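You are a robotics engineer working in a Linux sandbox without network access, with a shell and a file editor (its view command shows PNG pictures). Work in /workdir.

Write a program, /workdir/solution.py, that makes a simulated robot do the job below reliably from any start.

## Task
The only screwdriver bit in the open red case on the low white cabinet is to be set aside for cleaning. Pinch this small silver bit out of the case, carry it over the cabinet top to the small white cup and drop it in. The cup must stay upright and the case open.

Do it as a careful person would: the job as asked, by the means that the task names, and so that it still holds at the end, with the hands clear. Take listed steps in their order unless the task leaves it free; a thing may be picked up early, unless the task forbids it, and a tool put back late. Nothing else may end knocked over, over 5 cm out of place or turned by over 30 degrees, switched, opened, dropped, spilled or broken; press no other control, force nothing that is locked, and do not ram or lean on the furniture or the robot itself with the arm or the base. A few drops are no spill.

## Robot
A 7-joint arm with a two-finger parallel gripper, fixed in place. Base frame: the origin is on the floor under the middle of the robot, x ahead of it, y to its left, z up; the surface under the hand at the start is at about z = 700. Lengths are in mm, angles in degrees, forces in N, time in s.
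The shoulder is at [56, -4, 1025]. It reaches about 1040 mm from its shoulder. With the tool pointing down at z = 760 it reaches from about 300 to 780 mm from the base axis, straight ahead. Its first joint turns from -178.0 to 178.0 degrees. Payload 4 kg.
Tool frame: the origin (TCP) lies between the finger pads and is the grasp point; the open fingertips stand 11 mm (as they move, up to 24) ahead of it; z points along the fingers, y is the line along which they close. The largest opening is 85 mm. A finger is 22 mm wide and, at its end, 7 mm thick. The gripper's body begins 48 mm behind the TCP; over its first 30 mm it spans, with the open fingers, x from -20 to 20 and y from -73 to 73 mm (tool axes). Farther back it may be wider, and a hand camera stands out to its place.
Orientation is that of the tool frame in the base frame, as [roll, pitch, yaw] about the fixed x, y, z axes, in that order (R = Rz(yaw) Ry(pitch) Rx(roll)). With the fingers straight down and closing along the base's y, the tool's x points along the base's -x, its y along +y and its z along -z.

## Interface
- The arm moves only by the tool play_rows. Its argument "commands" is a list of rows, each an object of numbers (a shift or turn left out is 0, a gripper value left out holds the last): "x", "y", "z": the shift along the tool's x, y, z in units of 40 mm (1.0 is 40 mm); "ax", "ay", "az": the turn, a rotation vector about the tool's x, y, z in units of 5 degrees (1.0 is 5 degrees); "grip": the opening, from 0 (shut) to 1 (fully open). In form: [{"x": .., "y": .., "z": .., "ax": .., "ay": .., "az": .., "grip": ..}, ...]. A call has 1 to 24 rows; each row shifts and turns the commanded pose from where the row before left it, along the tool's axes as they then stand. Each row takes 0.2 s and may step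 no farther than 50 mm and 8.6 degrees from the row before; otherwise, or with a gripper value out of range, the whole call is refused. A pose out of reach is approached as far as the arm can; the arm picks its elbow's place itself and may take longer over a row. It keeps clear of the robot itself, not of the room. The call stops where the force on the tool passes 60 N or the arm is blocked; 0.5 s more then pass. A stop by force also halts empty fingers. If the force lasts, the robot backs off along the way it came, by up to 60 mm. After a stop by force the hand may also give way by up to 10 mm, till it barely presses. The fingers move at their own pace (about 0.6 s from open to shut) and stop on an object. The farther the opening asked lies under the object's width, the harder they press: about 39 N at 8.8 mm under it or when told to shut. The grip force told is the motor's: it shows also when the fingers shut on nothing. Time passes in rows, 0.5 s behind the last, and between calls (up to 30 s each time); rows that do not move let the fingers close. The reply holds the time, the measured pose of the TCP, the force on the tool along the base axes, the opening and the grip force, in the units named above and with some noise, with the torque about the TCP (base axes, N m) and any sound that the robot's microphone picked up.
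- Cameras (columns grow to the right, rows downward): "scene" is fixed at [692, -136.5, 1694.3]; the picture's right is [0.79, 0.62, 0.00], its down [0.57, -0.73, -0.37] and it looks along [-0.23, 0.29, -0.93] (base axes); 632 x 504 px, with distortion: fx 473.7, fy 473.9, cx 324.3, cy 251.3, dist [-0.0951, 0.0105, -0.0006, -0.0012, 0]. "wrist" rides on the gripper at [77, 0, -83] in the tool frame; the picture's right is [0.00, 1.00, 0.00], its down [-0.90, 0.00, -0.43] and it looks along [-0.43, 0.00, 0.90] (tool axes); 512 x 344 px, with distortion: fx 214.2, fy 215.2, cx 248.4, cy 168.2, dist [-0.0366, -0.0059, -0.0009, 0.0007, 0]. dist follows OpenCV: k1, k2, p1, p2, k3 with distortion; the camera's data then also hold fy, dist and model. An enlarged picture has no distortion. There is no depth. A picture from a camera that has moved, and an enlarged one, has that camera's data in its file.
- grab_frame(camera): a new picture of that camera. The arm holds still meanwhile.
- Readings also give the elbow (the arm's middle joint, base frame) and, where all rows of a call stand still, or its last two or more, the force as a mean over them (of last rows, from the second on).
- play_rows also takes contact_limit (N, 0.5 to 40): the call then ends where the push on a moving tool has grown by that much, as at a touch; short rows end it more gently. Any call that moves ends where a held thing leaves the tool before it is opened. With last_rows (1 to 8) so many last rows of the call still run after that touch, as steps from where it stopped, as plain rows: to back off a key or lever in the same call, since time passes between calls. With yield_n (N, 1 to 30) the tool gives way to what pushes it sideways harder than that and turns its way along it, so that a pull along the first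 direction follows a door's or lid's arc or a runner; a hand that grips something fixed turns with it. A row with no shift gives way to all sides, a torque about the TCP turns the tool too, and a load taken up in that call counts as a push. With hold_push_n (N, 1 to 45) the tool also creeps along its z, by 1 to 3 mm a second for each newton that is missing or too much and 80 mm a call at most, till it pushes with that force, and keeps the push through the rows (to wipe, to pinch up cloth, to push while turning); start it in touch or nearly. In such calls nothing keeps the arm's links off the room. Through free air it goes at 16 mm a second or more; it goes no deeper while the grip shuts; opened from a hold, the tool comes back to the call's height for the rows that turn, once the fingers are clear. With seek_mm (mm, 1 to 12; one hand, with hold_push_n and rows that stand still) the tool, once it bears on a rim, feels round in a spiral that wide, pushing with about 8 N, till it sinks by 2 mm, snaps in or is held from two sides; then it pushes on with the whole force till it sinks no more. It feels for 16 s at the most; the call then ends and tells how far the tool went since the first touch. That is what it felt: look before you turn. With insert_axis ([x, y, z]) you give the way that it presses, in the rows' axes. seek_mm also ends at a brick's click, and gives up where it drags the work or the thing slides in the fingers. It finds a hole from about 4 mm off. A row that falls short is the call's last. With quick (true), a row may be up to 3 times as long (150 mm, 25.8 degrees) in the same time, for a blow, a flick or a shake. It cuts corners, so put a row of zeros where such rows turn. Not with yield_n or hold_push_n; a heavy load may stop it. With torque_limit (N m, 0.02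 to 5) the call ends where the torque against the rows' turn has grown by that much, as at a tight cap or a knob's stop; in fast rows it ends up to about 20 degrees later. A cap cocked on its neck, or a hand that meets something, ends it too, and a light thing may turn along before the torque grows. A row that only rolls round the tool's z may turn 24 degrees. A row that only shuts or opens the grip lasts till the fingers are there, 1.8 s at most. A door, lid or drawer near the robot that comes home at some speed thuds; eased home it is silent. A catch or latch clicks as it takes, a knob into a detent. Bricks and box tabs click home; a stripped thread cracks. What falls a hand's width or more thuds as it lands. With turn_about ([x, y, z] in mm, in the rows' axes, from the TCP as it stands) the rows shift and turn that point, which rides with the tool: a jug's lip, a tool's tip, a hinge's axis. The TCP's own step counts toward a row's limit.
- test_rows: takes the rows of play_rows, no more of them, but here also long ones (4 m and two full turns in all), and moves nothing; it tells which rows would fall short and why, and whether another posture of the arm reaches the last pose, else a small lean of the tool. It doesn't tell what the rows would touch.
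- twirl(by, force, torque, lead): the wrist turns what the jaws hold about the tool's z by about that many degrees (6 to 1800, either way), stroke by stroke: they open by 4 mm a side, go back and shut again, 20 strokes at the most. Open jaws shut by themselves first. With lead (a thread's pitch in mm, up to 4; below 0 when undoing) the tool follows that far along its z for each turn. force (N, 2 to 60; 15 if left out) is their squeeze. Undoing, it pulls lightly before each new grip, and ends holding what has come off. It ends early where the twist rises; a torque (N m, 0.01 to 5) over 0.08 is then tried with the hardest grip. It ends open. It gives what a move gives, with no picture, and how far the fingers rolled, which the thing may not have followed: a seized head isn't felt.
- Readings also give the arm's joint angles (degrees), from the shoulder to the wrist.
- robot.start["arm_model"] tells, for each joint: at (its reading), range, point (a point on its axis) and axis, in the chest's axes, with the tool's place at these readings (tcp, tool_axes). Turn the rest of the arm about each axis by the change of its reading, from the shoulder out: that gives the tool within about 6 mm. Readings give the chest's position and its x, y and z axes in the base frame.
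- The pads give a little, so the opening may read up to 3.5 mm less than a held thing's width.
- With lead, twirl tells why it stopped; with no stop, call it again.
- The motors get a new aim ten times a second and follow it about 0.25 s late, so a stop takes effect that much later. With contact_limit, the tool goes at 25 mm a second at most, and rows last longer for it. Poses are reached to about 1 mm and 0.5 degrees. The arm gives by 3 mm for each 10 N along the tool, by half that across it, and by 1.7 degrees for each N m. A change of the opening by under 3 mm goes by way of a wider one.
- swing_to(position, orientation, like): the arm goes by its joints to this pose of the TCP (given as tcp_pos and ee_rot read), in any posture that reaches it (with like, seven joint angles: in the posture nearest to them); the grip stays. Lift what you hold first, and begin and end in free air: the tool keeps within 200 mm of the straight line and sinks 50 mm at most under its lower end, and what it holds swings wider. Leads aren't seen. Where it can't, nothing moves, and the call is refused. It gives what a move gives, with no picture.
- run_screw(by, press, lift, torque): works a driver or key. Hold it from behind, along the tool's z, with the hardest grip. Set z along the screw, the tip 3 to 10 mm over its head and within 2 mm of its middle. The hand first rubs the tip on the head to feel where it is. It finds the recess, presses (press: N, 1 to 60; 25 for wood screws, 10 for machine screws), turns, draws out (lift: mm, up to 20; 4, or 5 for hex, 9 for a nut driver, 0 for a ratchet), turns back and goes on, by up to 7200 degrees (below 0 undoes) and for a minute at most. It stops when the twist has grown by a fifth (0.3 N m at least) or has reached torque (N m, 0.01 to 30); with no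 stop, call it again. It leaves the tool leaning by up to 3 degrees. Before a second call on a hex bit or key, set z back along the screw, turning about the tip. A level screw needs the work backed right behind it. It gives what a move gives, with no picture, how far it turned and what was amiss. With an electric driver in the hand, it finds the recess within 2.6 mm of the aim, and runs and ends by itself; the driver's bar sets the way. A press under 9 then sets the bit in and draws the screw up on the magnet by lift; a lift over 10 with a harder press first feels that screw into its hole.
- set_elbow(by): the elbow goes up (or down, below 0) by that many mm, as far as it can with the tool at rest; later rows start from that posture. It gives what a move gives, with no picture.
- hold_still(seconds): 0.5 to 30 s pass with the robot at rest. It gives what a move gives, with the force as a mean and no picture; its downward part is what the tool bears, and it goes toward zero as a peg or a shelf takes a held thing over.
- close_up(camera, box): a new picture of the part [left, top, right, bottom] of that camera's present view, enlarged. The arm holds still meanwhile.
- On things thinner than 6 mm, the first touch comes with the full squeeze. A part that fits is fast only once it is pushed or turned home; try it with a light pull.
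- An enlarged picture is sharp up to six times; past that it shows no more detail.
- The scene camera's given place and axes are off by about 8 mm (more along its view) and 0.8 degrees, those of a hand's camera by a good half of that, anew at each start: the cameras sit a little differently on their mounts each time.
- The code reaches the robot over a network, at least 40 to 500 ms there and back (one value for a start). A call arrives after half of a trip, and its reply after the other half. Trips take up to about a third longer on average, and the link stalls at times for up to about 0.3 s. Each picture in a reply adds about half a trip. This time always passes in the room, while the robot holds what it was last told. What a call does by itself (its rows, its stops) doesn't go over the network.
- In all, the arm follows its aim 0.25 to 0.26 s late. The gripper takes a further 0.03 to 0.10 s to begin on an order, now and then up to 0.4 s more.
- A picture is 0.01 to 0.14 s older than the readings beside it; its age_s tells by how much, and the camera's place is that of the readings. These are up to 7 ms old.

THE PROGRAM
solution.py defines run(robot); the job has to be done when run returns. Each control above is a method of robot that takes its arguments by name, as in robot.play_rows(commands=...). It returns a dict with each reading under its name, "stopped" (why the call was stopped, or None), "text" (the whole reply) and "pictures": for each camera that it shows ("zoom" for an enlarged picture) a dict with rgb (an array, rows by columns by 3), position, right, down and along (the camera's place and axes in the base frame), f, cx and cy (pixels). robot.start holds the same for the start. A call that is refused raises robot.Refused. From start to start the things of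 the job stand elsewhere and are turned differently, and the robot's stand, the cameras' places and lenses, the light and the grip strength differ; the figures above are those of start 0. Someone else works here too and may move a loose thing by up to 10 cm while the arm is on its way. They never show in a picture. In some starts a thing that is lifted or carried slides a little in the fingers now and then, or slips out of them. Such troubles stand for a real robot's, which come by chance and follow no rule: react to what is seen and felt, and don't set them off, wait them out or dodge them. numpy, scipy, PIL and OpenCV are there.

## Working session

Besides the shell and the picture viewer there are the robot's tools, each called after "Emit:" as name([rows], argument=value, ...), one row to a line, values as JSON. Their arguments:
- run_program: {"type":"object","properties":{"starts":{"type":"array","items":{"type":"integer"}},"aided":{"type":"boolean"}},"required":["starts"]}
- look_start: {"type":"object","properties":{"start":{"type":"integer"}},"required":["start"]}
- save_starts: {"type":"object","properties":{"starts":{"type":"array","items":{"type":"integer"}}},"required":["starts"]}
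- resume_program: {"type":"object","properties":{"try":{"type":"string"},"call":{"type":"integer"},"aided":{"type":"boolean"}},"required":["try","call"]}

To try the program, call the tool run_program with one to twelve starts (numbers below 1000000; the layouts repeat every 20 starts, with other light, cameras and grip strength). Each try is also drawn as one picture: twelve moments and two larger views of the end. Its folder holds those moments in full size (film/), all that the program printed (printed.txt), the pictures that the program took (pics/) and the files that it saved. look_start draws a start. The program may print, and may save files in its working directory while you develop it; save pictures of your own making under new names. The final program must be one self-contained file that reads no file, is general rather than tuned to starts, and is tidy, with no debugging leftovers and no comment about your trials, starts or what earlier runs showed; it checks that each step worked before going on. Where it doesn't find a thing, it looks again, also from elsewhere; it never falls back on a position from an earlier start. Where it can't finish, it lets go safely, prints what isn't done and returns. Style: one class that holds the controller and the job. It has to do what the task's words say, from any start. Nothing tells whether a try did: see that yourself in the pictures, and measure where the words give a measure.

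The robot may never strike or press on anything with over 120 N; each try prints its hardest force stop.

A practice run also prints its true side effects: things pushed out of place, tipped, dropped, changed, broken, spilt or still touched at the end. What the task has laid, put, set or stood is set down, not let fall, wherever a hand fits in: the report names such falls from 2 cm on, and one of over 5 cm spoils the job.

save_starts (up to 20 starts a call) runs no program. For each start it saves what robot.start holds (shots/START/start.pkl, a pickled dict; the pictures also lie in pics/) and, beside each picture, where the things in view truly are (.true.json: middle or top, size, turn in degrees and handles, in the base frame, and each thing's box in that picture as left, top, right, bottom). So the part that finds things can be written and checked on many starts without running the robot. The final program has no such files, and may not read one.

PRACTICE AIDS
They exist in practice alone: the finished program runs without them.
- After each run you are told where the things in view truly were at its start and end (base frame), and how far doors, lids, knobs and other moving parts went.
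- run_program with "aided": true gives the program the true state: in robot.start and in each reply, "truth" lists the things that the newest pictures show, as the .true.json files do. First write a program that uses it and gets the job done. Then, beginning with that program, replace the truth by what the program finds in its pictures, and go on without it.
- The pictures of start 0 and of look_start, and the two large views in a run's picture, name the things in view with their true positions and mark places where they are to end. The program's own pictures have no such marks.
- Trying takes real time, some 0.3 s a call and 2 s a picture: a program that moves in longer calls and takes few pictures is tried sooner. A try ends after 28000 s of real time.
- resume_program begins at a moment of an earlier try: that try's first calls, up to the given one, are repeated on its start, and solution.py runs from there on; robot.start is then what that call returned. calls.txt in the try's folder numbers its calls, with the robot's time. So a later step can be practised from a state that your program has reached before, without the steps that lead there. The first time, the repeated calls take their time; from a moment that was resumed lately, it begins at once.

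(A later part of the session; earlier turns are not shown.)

```bash
cd /workdir && ls && cat solution.py
```

```text
cal.pkl
data.py
explore1.py
explore2.py
explore3.py
geo.py
geo2.py
ml.py
mont.py
pics
runs
shots
solution.py
start0
t2.py
t3.out
t3.py
t_all.py
t_case.py
t_cup.py
v
vis.py
"""Pinch the screwdriver bit out of the open red case and drop it into the white cup.

Lengths are in mm and angles in degrees, in the base frame unless said otherwise.
A case is (x, y, heading of its hinge side); a pose is (tcp, yaw, lean), where the
lean is a level rotation vector that tilts the downward tool.
"""
from itertools import product

import cv2
import numpy as np
from scipy.ndimage import binary_fill_holes, map_coordinates
from scipy.spatial.transform import Rotation

UP = np.array([0.0, 0.0, 1.0])

# The things of the job.
TOP = 700.0
RIM, CUP_RADIUS, CUP_FLOOR = TOP + 78.0, 35.5, TOP + 8.0
CASE_LENGTH, CASE_WIDTH, CASE_HEIGHT, CASE_WALL, CASE_FLOOR = 140.0, 70.0, 20.0, 3.0, TOP + 4.0
LID_WIDTH, LID_OPEN = 71.0, 120.0
BIT_LENGTH, BIT_WIDTH = 25.0, 6.3

# The hand, in the tool frame. Each pad shows the hand camera a light grey strip.
FULL_OPENING, PINCH_OPENING, RELEASE_OPENING = 85.0, 20.0, 14.0
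PAD_HALF = 11.0
STRIP_INNER, STRIP_OUTER, STRIP_START, STRIP_END = 1.6, 6.6, 2.3, 36.3
HAND_PROFILE = np.array([  # distance behind the fingertips, half width, thickness behind a pad
    [0, 11, 7], [8, 11, 7], [10, 11, 12], [34, 14, 14], [44, 18, 27], [72, 22, 63], [110, 48, 63]])
CAMERA_PLACE, CAMERA_RADIUS = np.array([77.0, 0.0, -88.0]), 30.0

# How the arm works.
WRIST_TURN, WRIST_LIMIT = 150.0, 165.0
SURVEY_HEIGHT, LOOK_HEIGHT, CARRY_HEIGHT = TOP + 340.0, TOP + 185.0, RIM + 70.0
TOUCH_FORCE = 2.0
ATTEMPTS = 7


# ---------------------------------------------------------------- geometry

def heading(degrees):
    return np.array([np.cos(np.radians(degrees)), np.sin(np.radians(degrees)), 0.0])


def wrapped(degrees):
    return (degrees + 180) % 360 - 180


def at_height(point, z):
    return np.array([point[0], point[1], z], float)


def apart(a, b):
    return float(np.hypot(a[0] - b[0], a[1] - b[1]))


def tool_axes(yaw, lean):
    upright = np.column_stack([heading(yaw), heading(yaw - 90), -UP])
    return Rotation.from_rotvec(lean, degrees=True).as_matrix() @ upright


def tip_ahead(opening):
    """How far the fingertips stand ahead of the TCP."""
    return float(np.interp(opening, [0, 20, 40, 60, 85], [24.0, 23.8, 22.0, 18.5, 10.7]))


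def hand_clearance(points, opening):
    """The least gap between the hand and points that are given in the tool frame."""
    behind = tip_ahead(opening) - points[:, 2]
    half_x, half_y = (np.interp(behind, HAND_PROFILE[:, 0], HAND_PROFILE[:, k]) for k in (1, 2))
    gap = np.maximum(abs(points[:, 0]) - half_x, abs(points[:, 1]) - half_y - opening / 2)
    camera_gap = np.linalg.norm(points - CAMERA_PLACE, axis=1) - CAMERA_RADIUS
    return min(np.maximum(gap, -behind).min(initial=99.0), camera_gap.min(initial=99.0))


def case_points(case, local):
    """Base places of points given along the case, toward its hinge and up from the top."""
    axes = np.array([heading(case[2] + 90), heading(case[2]), UP])
    return at_height(case, TOP) + np.asarray(local, float) @ axes


def tray_corners(case, inset, heights):
    x, y = CASE_LENGTH / 2 - inset, CASE_WIDTH / 2 - inset
    return case_points(case, list(product((-x, x), (-y, y), heights)))


def lid_points(case, count):
    _, rise, _ = out_and_up = heading(180 - LID_OPEN)
    grid = product(np.linspace(-CASE_LENGTH / 2, CASE_LENGTH / 2, count), np.linspace(2, LID_WIDTH, count))
    return case_points(case, [[x, CASE_WIDTH / 2 + 1.5 + w * out_and_up[0], CASE_HEIGHT + 1 + w * rise]
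                              for x, w in grid])


def wall_points(case):
    points = []
    for inset, z in product((0, CASE_WALL), (CASE_HEIGHT / 2, CASE_HEIGHT)):
        x, y = CASE_LENGTH / 2 - inset, CASE_WIDTH / 2 - inset
        points += product(np.linspace(-x, x, 36), (-y, y), [z])
        points += product((-x, x), np.linspace(-y, y, 18), [z])
    return case_points(case, points)


def cup_points(cup):
    rings = [(CUP_RADIUS - 7, TOP + 15), (CUP_RADIUS - 3, TOP + 35), (CUP_RADIUS, TOP + 57), (CUP_RADIUS, RIM)]
    return np.array([at_height(cup, z) + r * heading(a) for r, z in rings for a in range(0, 360, 10)])


# ---------------------------------------------------------------- pictures

def camera_axes(pic):
    return np.array([pic["right"], pic["down"], pic["along"]], float)


def project(pic, points):
    local = (np.asarray(points, float) - pic["position"]) @ camera_axes(pic).T
    depth = np.maximum(local[..., 2], 1.0)
    x, y = local[..., 0] / depth, local[..., 1] / depth
    k1, k2, p1, p2, k3 = pic.get("dist", np.zeros(5))
    r2 = np.minimum(x * x + y * y, 3.5)
    gain, in_lens = 1 + r2 * (k1 + r2 * (k2 + r2 * k3)), r2 < 3.5
    u = x * gain + in_lens * (2 * p1 * x * y + p2 * (r2 + 2 * x * x))
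    v = y * gain + in_lens * (2 * p2 * x * y + p1 * (r2 + 2 * y * y))
    return np.stack([pic["cx"] + pic["f"] * u, pic["cy"] + pic.get("fy", pic["f"]) * v], -1)


def pixel_on_plane(pic, pixel, z):
    lens = np.array([[pic["f"], 0, pic["cx"]], [0, pic.get("fy", pic["f"]), pic["cy"]], [0, 0, 1]])
    flat = cv2.undistortPoints(np.array([[pixel]], float), lens, np.array(pic.get("dist", np.zeros(5)), float))
    ray = np.append(flat, 1) @ camera_axes(pic)
    return pic["position"] + ray * (z - pic["position"][2]) / min(ray[2], -1e-3)


def silhouette(pic, bodies):
    """The part of the picture that these convex bodies cover, from 0 to 1."""
    drawn = np.zeros(pic["rgb"].shape[:2], np.uint8)
    for corners in bodies:
        outline = (np.clip(project(pic, corners), -2000, 2000) * 16).astype(np.int32)
        cv2.fillConvexPoly(drawn, cv2.convexHull(outline), 255, cv2.LINE_AA, 4)
    return drawn.astype(np.float32) / 255


def plane_view(pic, centre, half, step, hidden=()):
    """The picture laid flat on a level square: its colours, what is in view, each cell's place."""
    offsets = np.arange(-half, half + step / 2, step)
    x, y = np.meshgrid(centre[0] + offsets, centre[1] + offsets)
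    places = np.dstack([x, y, np.full_like(x, centre[2])])
    pixels = np.clip(project(pic, places), -9, 9999).astype(np.float32)
    colours = cv2.remap(pic["rgb"].astype(np.float32), pixels, None, cv2.INTER_LINEAR,
                        borderMode=cv2.BORDER_REPLICATE)
    uncovered = 1 - silhouette(pic, [*pic.get("hand", ()), *hidden])
    return colours, cv2.remap(uncovered, pixels, None, cv2.INTER_LINEAR) > 0.99, places


def blur(image, sigma):
    return cv2.GaussianBlur(image, (0, 0), sigma)


def grown(mask, radius):
    return cv2.distanceTransform((~mask).astype(np.uint8), cv2.DIST_L2, 5) <= radius


def redness(colours):
    colours = colours.astype(np.float32)
    return (colours[..., 0] - colours[..., 1]) / (colours[..., 0] + 12)


def log_light(colours):
    return np.log(colours.mean(2, dtype=np.float32) + 10)


def peaks(score, radius, count):
    score = score.copy()
    for _ in range(count):
        row, column = np.unravel_index(np.argmax(score), score.shape)
        yield row, column
        cv2.circle(score, (int(column), int(row)), int(radius), -9.0, -1)


def clutter(colours, seen, step):
    """Where dark things of some size lie on the white top."""
    light = colours.max(2)
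    white = np.percentile(light[seen], 80) if seen.any() else 0.0
    dark = seen & (light < 0.48 * white) & (redness(colours) < 0.3)
    _, labels, stats, _ = cv2.connectedComponentsWithStats(dark.astype(np.uint8))
    dark &= stats[labels, cv2.CC_STAT_AREA] * step ** 2 > 2 * BIT_LENGTH * BIT_WIDTH
    return dark


# ---------------------------------------------------------------- finding things

def fit_camera_shift(shots):
    """How far the hand camera sits off its given place, from the pads' strips: (score, shift)."""
    edges = []
    for pic, tcp, axes, opening in shots:
        near, far = tip_ahead(opening) - STRIP_START, tip_ahead(opening) - STRIP_END
        rows = []
        for side in (-1, 1):
            inner, outer = side * (opening / 2 + STRIP_INNER), side * (opening / 2 + STRIP_OUTER)
            rows += [(PAD_HALF, inner, z, 0, side, 0) for z in np.linspace(far + 2, near - 2, 8)]
            rows += [(PAD_HALF, outer, z, 0, -side, 0) for z in np.linspace(far + 3, near - 12, 6)]
            rows += [(PAD_HALF, y, far, 0, 0, 1.5) for y in np.linspace(inner + side, outer - side, 5)]
        rows = np.array(rows)
        edges.append((pic, blur(log_light(pic["rgb"]), 1.0), tcp + rows[:, :3] @ axes.T, rows[:, 3:] @ axes.T))

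    def rises(shifts, probe):
        found = []
        for pic, light, points, inward in edges:
            moved = points - (shifts @ camera_axes(pic))[:, None]
            inside, outside = (map_coordinates(light, project(pic, moved + k * inward).T[::-1], order=1).T
                               for k in (probe, -probe))
            found.append(inside - outside)
        return np.hstack(found)

    cube = np.array(list(product(range(-16, 17), repeat=3)), float)
    rough = np.clip(rises(cube, 1.0) / 0.4, -1, 1).mean(1)
    fine = cube[np.argmax(rough)] + cube * 0.15
    return rough.max(), fine[np.argmax(np.clip(rises(fine, 0.3), -0.8, 0.8).mean(1))]


def climb(score, start, steps):
    """Improves a few numbers one by one, in ever smaller steps: (best score, numbers)."""
    best, moves = score(start), np.vstack([np.eye(len(start)), -np.eye(len(start))])
    for step in steps:
        before = None
        while best != before:
            before = best
            for move in moves * step:
                value = score(start + move)
                if value > best:
                    best, start = value, start + move
    return best, start


def find_case(pic):
    """The open case whose outline best covers a red patch of the picture, or None."""
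    red = (redness(blur(pic["rgb"], 0.7)) > 0.42) & (pic["rgb"][..., 0] > 45)
    _, labels, stats, centres = cv2.connectedComponentsWithStats(grown(red, 3).astype(np.uint8))
    in_view = 1 - silhouette(pic, pic.get("hand", ()))
    fits = [(0.7, None)]
    for label in 1 + np.argsort(-stats[1:, cv2.CC_STAT_AREA])[:4]:
        middle = pixel_on_plane(pic, centres[label], TOP + CASE_HEIGHT)
        if stats[label, cv2.CC_STAT_AREA] < 400 or np.hypot(*middle[:2]) > 1200:
            continue
        patch = (red & (labels == label)) * in_view

        def overlap(case):
            drawn = silhouette(pic, [tray_corners(case, 0, (1, CASE_HEIGHT)), lid_points(case, 2)]) * in_view
            common = float(np.vdot(drawn, patch))
            return common / (drawn.sum() + patch.sum() - common + 1)

        rough = [climb(overlap, at_height(middle - 25 * heading(a), a), (8, 4)) for a in range(0, 360, 45)]
        fits.append(climb(overlap, max(rough, key=lambda fit: fit[0])[1], (2, 1, 0.5)))
    return max(fits, key=lambda fit: fit[0])[1]


def fit_rim(pic, guess):
    """The rim nearest to the guess, a round edge that is darker inside: (score, middle)."""
    step = 0.5
    colours, seen, places = plane_view(pic, at_height(guess, RIM), CUP_RADIUS + 22, step)
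    sigma = max(0.7, 0.7 * np.linalg.norm(at_height(guess, RIM) - pic["position"]) / pic["f"]) / step
    light = log_light(colours)
    gy, gx = np.gradient(blur(light, sigma) * sigma)
    size = np.sqrt(gx ** 2 + gy ** 2 + 0.008 ** 2)
    gx, gy = gx / size * seen, gy / size * seen
    half = int((CUP_RADIUS + 4) / step)
    y, x = np.mgrid[-half:half + 1, -half:half + 1] * step
    angle, radius = np.arctan2(y, x), np.hypot(x, y)

    def around(field, at, wave=1.0):
        band = np.exp(-0.5 * ((radius - at) / 1.2) ** 2)
        return cv2.filter2D(field.astype(np.float32), -1, band * wave / band.sum())[half:-half, half:-half]

    edge, inner = CUP_RADIUS - 0.8, CUP_RADIUS - 3.0
    roundness = around(gx ** 2 - gy ** 2, edge, np.cos(2 * angle)) + around(2 * gx * gy, edge, np.sin(2 * angle))
    hollowness = around(gx, inner, np.cos(angle)) + around(gy, inner, np.sin(angle))
    score = (roundness + hollowness) / 2 / np.maximum(around(seen, edge), 0.45)
    row, column = next(peaks(score, 1, 1))
    middle = places[row + half, column + half]
    distance = np.linalg.norm(places - middle, axis=2)
    lip = seen & (abs(distance - CUP_RADIUS + 2) < 1.5)
    pale = lip.any() and np.median(colours[lip].min(1)) > 0.48 * np.percentile(pic["rgb"], 80)
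    return float(score[row, column]) * pale, middle


def find_cup(pic, centre, half):
    """The middle of the cup's rim, within a square round the centre, or None."""
    step, margin = 2.0, 20
    colours, seen, places = plane_view(pic, at_height(centre, RIM), half + margin * step, step)
    light = np.where(seen, blur(log_light(colours), 1.5), np.nan)
    size = len(light) - 2 * margin

    def ring(radius):
        shifts = [margin + np.rint(radius / step * heading(a)[:2]).astype(int) for a in range(0, 360, 18)]
        return np.array([light[row:row + size, column:column + size] for column, row in shifts])

    shade = ring(CUP_RADIUS + 3) - ring(CUP_RADIUS - 11)
    hollow = np.nan_to_num(np.clip(shade, -0.15, 0.2)).mean(0)
    fits = [fit_rim(pic, places[row + margin, column + margin]) for row, column in peaks(hollow, margin, 8)]
    return max([(0.55, None), *fits], key=lambda fit: fit[0])[1]


def find_bars(field, usable, places, step, width, least):
    """Short bars that stand out of the field, best first: (contrast, middle, heading)."""
    length, half = 15.0, int(20 / step)
    y, x = np.mgrid[-half:half + 1, -half:half + 1] * step
    field = (field * usable).astype(np.float32)

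    def mean(mask):
        return cv2.filter2D(field, -1, mask / mask.sum(), borderType=cv2.BORDER_CONSTANT)

    contrast = np.zeros_like(field)
    for c, s, _ in map(heading, range(0, 180, 15)):
        along, across = x * c + y * s, y * c - x * s
        beside = [mean((abs(along) < length / 2) & (abs(k * across - width / 2 - 4) < 1)) for k in (-1, 1)]
        beyond = [mean((abs(across) < width) & (abs(k * along - 17) < 1.5)) for k in (-1, 1)]
        core = mean((abs(along) < length / 2) & (abs(across) < width / 2))
        contrast = np.maximum(contrast, core - np.max(beside + beyond, axis=0))
    smooth, bars = blur(field, 1.0 / step), []
    for row, column in peaks(contrast * usable, BIT_LENGTH / step, 4):
        if contrast[row, column] < least:
            break
        level = smooth[row, column] - 0.45 * min(contrast[row, column], smooth[row, column])
        close = np.linalg.norm(places - places[row, column], axis=2) < BIT_LENGTH
        _, labels = cv2.connectedComponents((close & (smooth > level)).astype(np.uint8))
        blob = places[labels == labels[row, column]]
        if len(blob) < 3:
            continue
        spreads, directions = np.linalg.eigh(np.cov(blob[:, :2].T))
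        across, along = np.sqrt(12 * abs(spreads))
        if 11 < along < 32 and across < min(13, along / 1.4):
            direction = np.degrees(np.arctan2(directions[1, 1], directions[0, 1]))
            bars.append((float(contrast[row, column]), blob.mean(0), direction))
    return bars


def bits_in_case(pic, centre, half, case):
    """Grey bars on the case's red floor."""
    step = 0.5
    colours, seen, places = plane_view(pic, at_height(centre, CASE_FLOOR + 5), half, step)
    red = redness(colours)
    offsets = places - at_height(case, 0)
    inside = seen & (abs(offsets @ heading(case[2])) < CASE_WIDTH / 2 - 1)
    inside &= abs(offsets @ heading(case[2] + 90)) < CASE_LENGTH / 2 - 1
    if inside.sum() * step ** 2 < 500 or np.median(red[inside]) < 0.4:
        return []
    return find_bars(np.clip(1 - red / np.median(red[inside]), 0, 1), inside, places, step, 4.0, 0.3)


def bits_on_top(pic, centre, half, hidden):
    """Small bars full of sharp edges on the plain white top, outside the hidden bodies."""
    step = 0.5
    colours, seen, places = plane_view(pic, at_height(centre, TOP + 4), half, step, hidden)
    light = log_light(colours)
    edges = np.hypot(*np.gradient(blur(light, 0.6 / step) - blur(light, 2.5 / step), step))
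    taken = clutter(colours, seen, step) | (blur(redness(colours), 2) > 0.35)
    usable = ~grown(taken | ~seen, 2.5 / step)
    if not usable.any():
        return []
    field = blur(np.clip((edges - 2 * np.median(edges[usable])) / 0.035, 0, 1) * usable, 0.8 / step)
    return find_bars(field, usable, places, step, 7.0, 0.3)


def bit_in_cup(pic, cup):
    """Whether something light and slim lies on the cup's shaded floor."""
    step = 0.5
    colours, seen, places = plane_view(pic, at_height(cup, CUP_FLOOR + 5), 40, step)
    light = blur(log_light(colours), 1.0)
    disc = cv2.getStructuringElement(cv2.MORPH_ELLIPSE, (int(8 / step) + 1,) * 2)
    gleam = cv2.morphologyEx(light, cv2.MORPH_TOPHAT, disc)
    floor = seen & (np.linalg.norm(places - at_height(cup, CUP_FLOOR + 5), axis=2) < 17)
    return (floor & (gleam > 0.1)).sum() * step ** 2 > 10
```

```bash
cd /workdir && cat explore2.py && cat t2.py && cat data.py && cat ml.py && cat t3.py
```

```text
import numpy as np, pickle, cv2
from scipy.spatial.transform import Rotation as Rot

def frame(yaw, lean=0.0):
    return (Rot.from_euler('z', yaw, degrees=True)*Rot.from_euler('y', lean, degrees=True)*Rot.from_euler('x',180,degrees=True)).as_matrix()
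SH=np.array([60,0,1025.])
def az(p): return np.degrees(np.arctan2(p[1],p[0]-60))
def lean_for(p,yaw):
    for l in range(0,40):
        if np.linalg.norm(p-310*frame(yaw,l)[:,2]-SH)<712: return l
    return 40

class C:
    def __init__(s, r):
        s.r=r; s.last=r.start; s.log=[]; s.T={}; s.upd(r.start,'start')
    def upd(s,o,tag):
        for t in o.get('truth',[]):
            n=t['name']
            if n in s.T and n!='driver bit' and np.linalg.norm(np.array(t['centre'])-s.T[n]['centre'])>4: print('MOVED',tag,n,s.T[n]['centre'],t['centre'],t.get('yaw'))
            if 0 and n=='driver bit' and n in s.T and (t['centre']!=s.T[n]['centre']) and s.last['grasp_force']<10: print('BIT',tag,t['centre'],t['yaw'],t['tilt'])
            s.T[n]=t
    def pose(s):
        return np.array(s.last['tcp_pos'],float), Rot.from_euler('xyz', s.last['ee_rot'], degrees=True).as_matrix()
    def rows(s,p,R,grip=None,step=40):
        p0,R0=s.pose()
        rv=Rot.from_matrix(R0.T@R).as_rotvec()
        n=int(max(1,np.ceil(np.linalg.norm(p-p0)/step),np.ceil(np.degrees(np.linalg.norm(rv))/7)))
        out=[]
        for i in range(n):
            Ri=R0@Rot.from_rotvec(rv*i/n).as_matrix()
            d=Ri.T@(p-p0)/n/40; a=np.degrees(rv)/n/5
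            row=dict(x=d[0],y=d[1],z=d[2],ax=a[0],ay=a[1],az=a[2])
            if grip is not None: row['grip']=grip/85
            out.append({k:float(v) for k,v in row.items()})
        return out
    def rep(s,tag,p,R):
        q,Q=s.pose()
        s.upd(s.last,tag)
        if s.last['stopped'] and tag!='touch' or (s.last['grasp_force']>10 and s.last['grip_width']<5): print(tag,p.round(0),'err',(q-p).round(1),round(np.degrees(Rot.from_matrix(Q.T@R).magnitude()),1),s.last['stopped'],s.last['grip_width'],s.last['grasp_force'],np.round(s.last['joint angles']).astype(int),s.last['clock'],[k+str(s.last[k]) for k in s.last if 'sound' in k or 'hear' in k])
    def move(s,tag,p,R,grip=None,step=40,**kw):
        p=np.array(p,float)
        rows=s.rows(p,R,grip,step)
        for i in range(0,len(rows),24):
            s.last=s.r.play_rows(commands=rows[i:i+24],**kw)
            if s.last['stopped']: break
        s.rep(tag,p,R)
    def snap(s,name,cam='wrist',box=None):
        o=s.r.grab_frame(camera=cam) if box is None else s.r.close_up(camera=cam,box=box)
        s.upd(o,name)
        s.log.append((name,o, s.last['tcp_pos'], s.last['ee_rot'], s.last['grip_width'],dict(s.T)))
        return o
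    def at(s,n): return np.array(s.T[n]['centre'],float)

def run(robot):
    c=C(robot)
    try: job(c,robot)
    finally: pickle.dump(c.log,open('log.pkl','wb'))

def job(c,robot):
    c.snap('g85',box=[110,150,390,338])
    bit=c.at('driver bit') if 'driver bit' in c.T else np.array([760,-30,707.])
    p=bit+[0,20,190]; a=az(p); R=frame(a+150,lean_for(p,a+150))
    c.last=robot.swing_to(position=p.tolist(),orientation=Rot.from_matrix(R).as_euler('xyz',degrees=True).tolist(),like=[a,50,0,45,0,80,150])
    c.rep('swing',p,R)
    c.snap('case'); c.snap('scene','scene')
    bit=c.at('driver bit'); yaw=(c.T['driver bit']['yaw']+90-90)%180
    yaw=(c.T['driver bit']['yaw']+90)%180
    if yaw<60: yaw+=180
    R=frame(yaw,lean_for(bit+[0,0,60],yaw))
    c.move('b90',bit-R[:,2]*90,R,grip=20)
    c.snap('b90',box=[148,100,348,290])
    bit=c.at('driver bit')
    c.move('b48',bit-R[:,2]*48,R)
    c.snap('b48',box=[168,140,328,280])
    bit=c.at('driver bit')
    c.move('touch',bit-R[:,2]*14,R,step=4,contact_limit=3)
    p,Q=c.pose()
    c.last=robot.play_rows(commands=[{'grip':0}]); c.rep('shut',p,Q)
    c.move('lift',p+[0,0,50],R,step=15)
    c.snap('lift',box=[168,140,328,280]); d=c.at('driver bit')-c.pose()[0]; (np.linalg.norm(d+[0,0,22])>3.5) and print('OFF',d)
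    cup=c.at('small white cup')
    v=cup-p; v[2]=0; 
    mid=p+v*0.4; mid[2]=830
    a=az(mid); c.move('mid',mid,frame(a+150,lean_for(mid,a+150)),step=30)
    c.snap('mid'); d=c.at('driver bit')-c.pose()[0]; (np.linalg.norm(d+[0,0,22])>3.5) and print('OFF',d)
    for k,h in enumerate([120,85]):
        cup=c.at('small white cup'); p=cup+[0,0,h]; a=az(p); R=frame(a+150,lean_for(p,a+150))
        c.move(f'cup{h}',p,R,step=30)
        c.snap(f'cup{h}'); d=c.at('driver bit')-c.pose()[0]; (np.linalg.norm(d+[0,0,22])>3.5) and print('OFF',d)
    if c.last['grip_width']<2:
        print('LOST',c.T['driver bit']); c.snap('lostscene','scene'); print(c.T['driver bit']); return
    cup=c.at('small white cup'); rim=cup+[0,0,39]
    c.move('in',rim+R[:,2]*6,R,step=4,contact_limit=2)
    c.last=robot.play_rows(commands=[{'grip':14/85}]); print(c.last['text'][-200:] if 'sound' in c.last['text'] else '')
    c.move('out',rim-R[:,2]*70,R)
    p=rim+[0,0,60]-R[:,0]*55
    R=frame(a+150,lean_for(p,a+150))
    c.move('check',p,R)
    c.snap('check',box=[128,0,368,200])
from solution import *; import solution as S; from data import *; import json,sys,time
np.set_printoptions(precision=1,suppress=True,linewidth=220)
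def shot(e): return e['pic'],e['tcp'],Rotation.from_euler('xyz',e['rot'],degrees=True).as_matrix(),e['g']
def hand(e):
    _,tcp,axes,g=shot(e); tip=tip_ahead(g); out=[]
    for side in (-1,1):
        lv=[[[x,side*y,tip+1.5-b] for x in (-hx-1,hx+1) for y in (g/2-1.5,g/2+t+2)] for b,hx,t in HAND_PROFILE]
        out+=[tcp+np.array(a+b)@axes.T for a,b in zip(lv,lv[1:])]
    return out
def fix(e,m): p=e['pic']; return dict(p,position=p['position']+m@camera_axes(p),hand=hand(e))
if __name__=='__main__':
  D=logs(); E=[]
  for n,d in D.items():
    t=time.time(); sc,m=fit_camera_shift([shot(d['g85']),shot(d['b90'])]); t1=time.time()-t
    row=[]; s=[]
    case=find_case(fix(d['case'],m)); b=np.array(d['b48']['T']['driver bit']['centre']); ce=case-np.r_[b[:2]+[29.2,29.8],-45]; ce[2]=wrapped(ce[2])
    for k in ['case','b90','b48']:
        e=d[k]; b=np.array(e['T']['driver bit']['centre']); r=bits_in_case(fix(e,m),case if k=='case' else b+[2,2,0],85 if k=='case' else 35,case); s.append(len(r)); r=r[0]
        dd=r[1]-b; row+= [dd@heading(146),dd@heading(56),(r[2]-146+90)%180-90]; s.append(r[0])
    for k in ['cup120','cup85','check']:
        e=d[k]; c=np.array(e['T']['small white cup']['centre'])+[0,0,39]; q,g=fit_rim(fix(e,m),c+[5,-5,0])
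        dd=(g-c)@shot(e)[2]; row+=[dd[0],dd[1]]; s.append(q)
    g=find_cup(fix(d['mid'],m),c,150); g2=find_cup(fix(d['cup120'],m),c+[40,40,0],150)
    E.append(row+list(ce))
    print(n,'%.2f'%sc,np.array(row),ce,np.round(s,2).tolist(),None if g is None else round(apart(g,c),1),None if g2 is None else round(apart(g2,c),1),bit_in_cup(fix(d['check'],m),c))
  print(np.mean(E,0)); print(np.std(E,0)); print(t1)
import pickle, glob, re, numpy as np
def logs(pat='runs/00[34]_start*'):
    out={}
    for d in glob.glob(pat):
        n=int(re.search(r'start(\d+)',d).group(1))
        try: L=pickle.load(open(d+'/log.pkl','rb'))
        except FileNotFoundError: continue
        out[n]={l[0]:dict(pic=list(l[1]['pictures'].values())[0],tcp=np.array(l[2]),rot=l[3],g=l[4],T=l[5]) for l in L}
    return dict(sorted(out.items()))
import pickle, numpy as np, cv2, sys
def mont(ims, cols=3, size=(512,346)):
    out=[]
    for n,im in ims:
        c=np.zeros((size[1],size[0],3),np.uint8)
        s=min(size[0]/im.shape[1],size[1]/im.shape[0])
        if abs(s-1)>0.01: im=cv2.resize(im,None,fx=s,fy=s,interpolation=cv2.INTER_CUBIC if s>1 else cv2.INTER_AREA)
        im=im[:size[1],:size[0]]
        if im.ndim==2: im=np.dstack([im]*3)
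        c[:im.shape[0],:im.shape[1]]=im[:,:,::-1]
        cv2.putText(c,str(n),(3,16),0,0.55,(255,0,0),2)
        out.append(c)
    while len(out)%cols: out.append(np.zeros_like(out[0]))
    return np.vstack([np.hstack(out[k:k+cols]) for k in range(0,len(out),cols)])
if __name__=='__main__':
    L=pickle.load(open(sys.argv[1],'rb'))
    names=sys.argv[3:]
    ims=[(l[0],list(l[1]['pictures'].values())[0]['rgb']) for l in L if not names or l[0] in names]
    cv2.imwrite(sys.argv[2],mont(ims))
from t2 import *
D=logs('runs/005_*')
for n,d in D.items():
    sc,m=fit_camera_shift([shot(d['g85']),shot(d['b90_0'])])
    case=find_case(fix(d['case'],m))
    for i in (1,2,3,4):
        if f'look{i}' not in d: continue
        o=[]
        for k,half in [(f'look{i}',120),(f'b90_{i}',35),(f'b48_{i}',35)]:
            e=d[k]; t=e['T']['driver bit']; b=np.array(t['centre']); cup=e['T']['small white cup']['centre']
            hid=[cup_points(cup),tray_corners(case,0,(0,20)),lid_points(case,2)]
            r=bits_in_case(fix(e,m),b,half,case) if i==1 else bits_on_top(fix(e,m),b+[3,3,0],half,hid)
            o.append(' '.join('(%.2f %.1f %.0f)'%(q,apart(p,b),(a-t['yaw'])%180-90) for q,p,a in r))
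        print(n,i,t['tilt'],' | '.join(o))
```

View /workdir/start0/pics/000_scene.png

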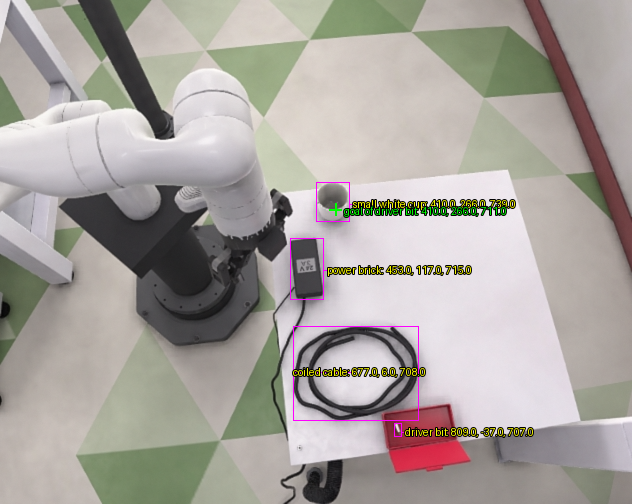

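```bash
cd /workdir && ls runs runs/005_start* | head -80; ls shots/0 shots/0/pics; cat shots/0/pics/*scene.true.json; cat explore3.py | sed -n '60,200p'
```

```text
runs:
002_start0
003_start1
003_start10
003_start11
003_start12
003_start2
003_start3
003_start4
003_start5
003_start6
003_start7
003_start8
003_start9
004_start13
004_start14
004_start15
004_start16
004_start17
004_start18
004_start19
004_start20
004_start21
004_start22
004_start23
004_start24
005_start11
005_start12
005_start14
005_start18
005_start20
005_start3
005_start5
005_start7

runs/005_start11:
calls.txt
film
film.png
log.pkl
pics
printed.txt
solution.py

runs/005_start12:
calls.txt
film
film.png
log.pkl
pics
printed.txt
solution.py

runs/005_start14:
calls.txt
film
film.png
log.pkl
pics
printed.txt
solution.py

runs/005_start18:
calls.txt
film
film.png
log.pkl
pics
printed.txt
solution.py

runs/005_start20:
calls.txt
film
film.png
log.pkl
pics
printed.txt
solution.py

shots/0:
pics
start.pkl

shots/0/pics:
000_scene.json
000_scene.png
000_scene.true.json
000_wrist.json
000_wrist.png
000_wrist.true.json
{"time_s": 0.0, "things": [{"name": "driver bit", "centre": [809.0, -37.0, 707.0], "size": [6.0, 25.0, 6.0], "yaw": -124.0, "tilt": 0, "foot_top_z": [704.0, 710.0], "box": [394, 423, 401, 436]}, {"name": "small white cup", "centre": [410.0, 266.0, 739.0], "size": [72.0, 70.0, 78.0], "yaw": 106.0, "tilt": 0, "foot_top_z": [700.0, 778.0], "box": [316, 182, 349, 221]}, {"name": "power brick", "centre": [453.0, 117.0, 715.0], "size": [60.0, 130.0, 30.0], "yaw": -135.0, "tilt": 0, "foot_top_z": [700.0, 730.0], "box": [290, 238, 323, 299]}, {"name": "coiled cable", "centre": [677.0, 6.0, 708.0], "corners": [[629.0, -113.0, 704.0], [782.0, 49.0, 713.0], [678.0, 126.0, 704.0], [560.0, -35.0, 704.0]], "top_z":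 714.0, "box": [293, 326, 418, 420]}]}def pick(c,robot,i):
    bit=c.at('driver bit'); a=az(bit)
    p=bit+[0,0,150]; R=frame(a+150,lean_for(p,a+150))
    c.move('look',p,R,grip=20)
    c.snap(f'look{i}')
    bit=c.at('driver bit'); t=c.T['driver bit']; print(i,t['centre'],t['yaw'],t['tilt'])
    yaw=(t['yaw']+90-a+10)%180-10+a
    R=frame(yaw,lean_for(bit+[0,0,60],yaw))
    c.move('b90',bit-R[:,2]*90,R,grip=20,step=25)
    c.snap(f'b90_{i}',box=[148,100,348,290])
    c.move('b48',bit-R[:,2]*48,R)
    c.snap(f'b48_{i}',box=[168,140,328,280])
    c.move('touch',bit-R[:,2]*14,R,step=4,contact_limit=2)
    p,Q=c.pose(); print('  touch',p-bit)
    c.last=robot.play_rows(commands=[{'grip':0}]); c.rep('shut',p,Q)
    c.move('lift',p+[0,0,60],R,step=15); print('  w',c.last['grip_width'])
    return c.last['grip_width']>3

def job(c,robot):
    rng=np.random.default_rng(int(abs(robot.start['tcp_pos'][0]*10)))
    bit=c.at('driver bit') if 'driver bit' in c.T else np.array([760,-30,707.])
    p=bit+[0,20,190]; a=az(p); R=frame(a+150,lean_for(p,a+150))
    c.last=robot.swing_to(position=p.tolist(),orientation=Rot.from_matrix(R).as_euler('xyz',degrees=True).tolist(),like=[a,50,0,45,0,80,150])
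    c.snap('case'); c.snap('g85',box=[110,150,390,338]); c.snap('scene','scene')
    home=c.at('driver bit'); cup=c.at('small white cup'); coil=home+[-132,42,0]
    d=(cup-home)[:2]; d=np.r_[d/np.linalg.norm(d),0]
    spots=[home+[15,15,0], cup-d*rng.uniform(60,130), coil+np.r_[rng.uniform(-40,40,2),0], coil+[rng.uniform(20,60),rng.uniform(80,100),0]]
    for i,q in enumerate(spots):
        if not pick(c,robot,i): return
        p=np.r_[q[:2],rng.uniform(780,830)]; a=az(p); yaw=a+rng.uniform(100,170)
        c.move('up',np.r_[c.pose()[0][:2],830],c.pose()[1])
        c.move('to',np.r_[p[:2],830],frame(yaw,lean_for(p+[0,0,40],yaw)),step=25)
        c.move('to',p,frame(yaw,lean_for(p,yaw)),step=25)
        c.last=robot.play_rows(commands=[{'grip':20/85},{},{},{}]); print('drop',p.round(),[l for l in c.last['text'].split('\n') if 'sound' in l or 'thud' in l or 'hear' in l])
        c.snap(f'drop{i}')
        c.move('up',p+[0,0,60],frame(yaw,lean_for(p+[0,0,60],yaw)))
        c.snap(f'scene{i}','scene')
    pick(c,robot,4)
```

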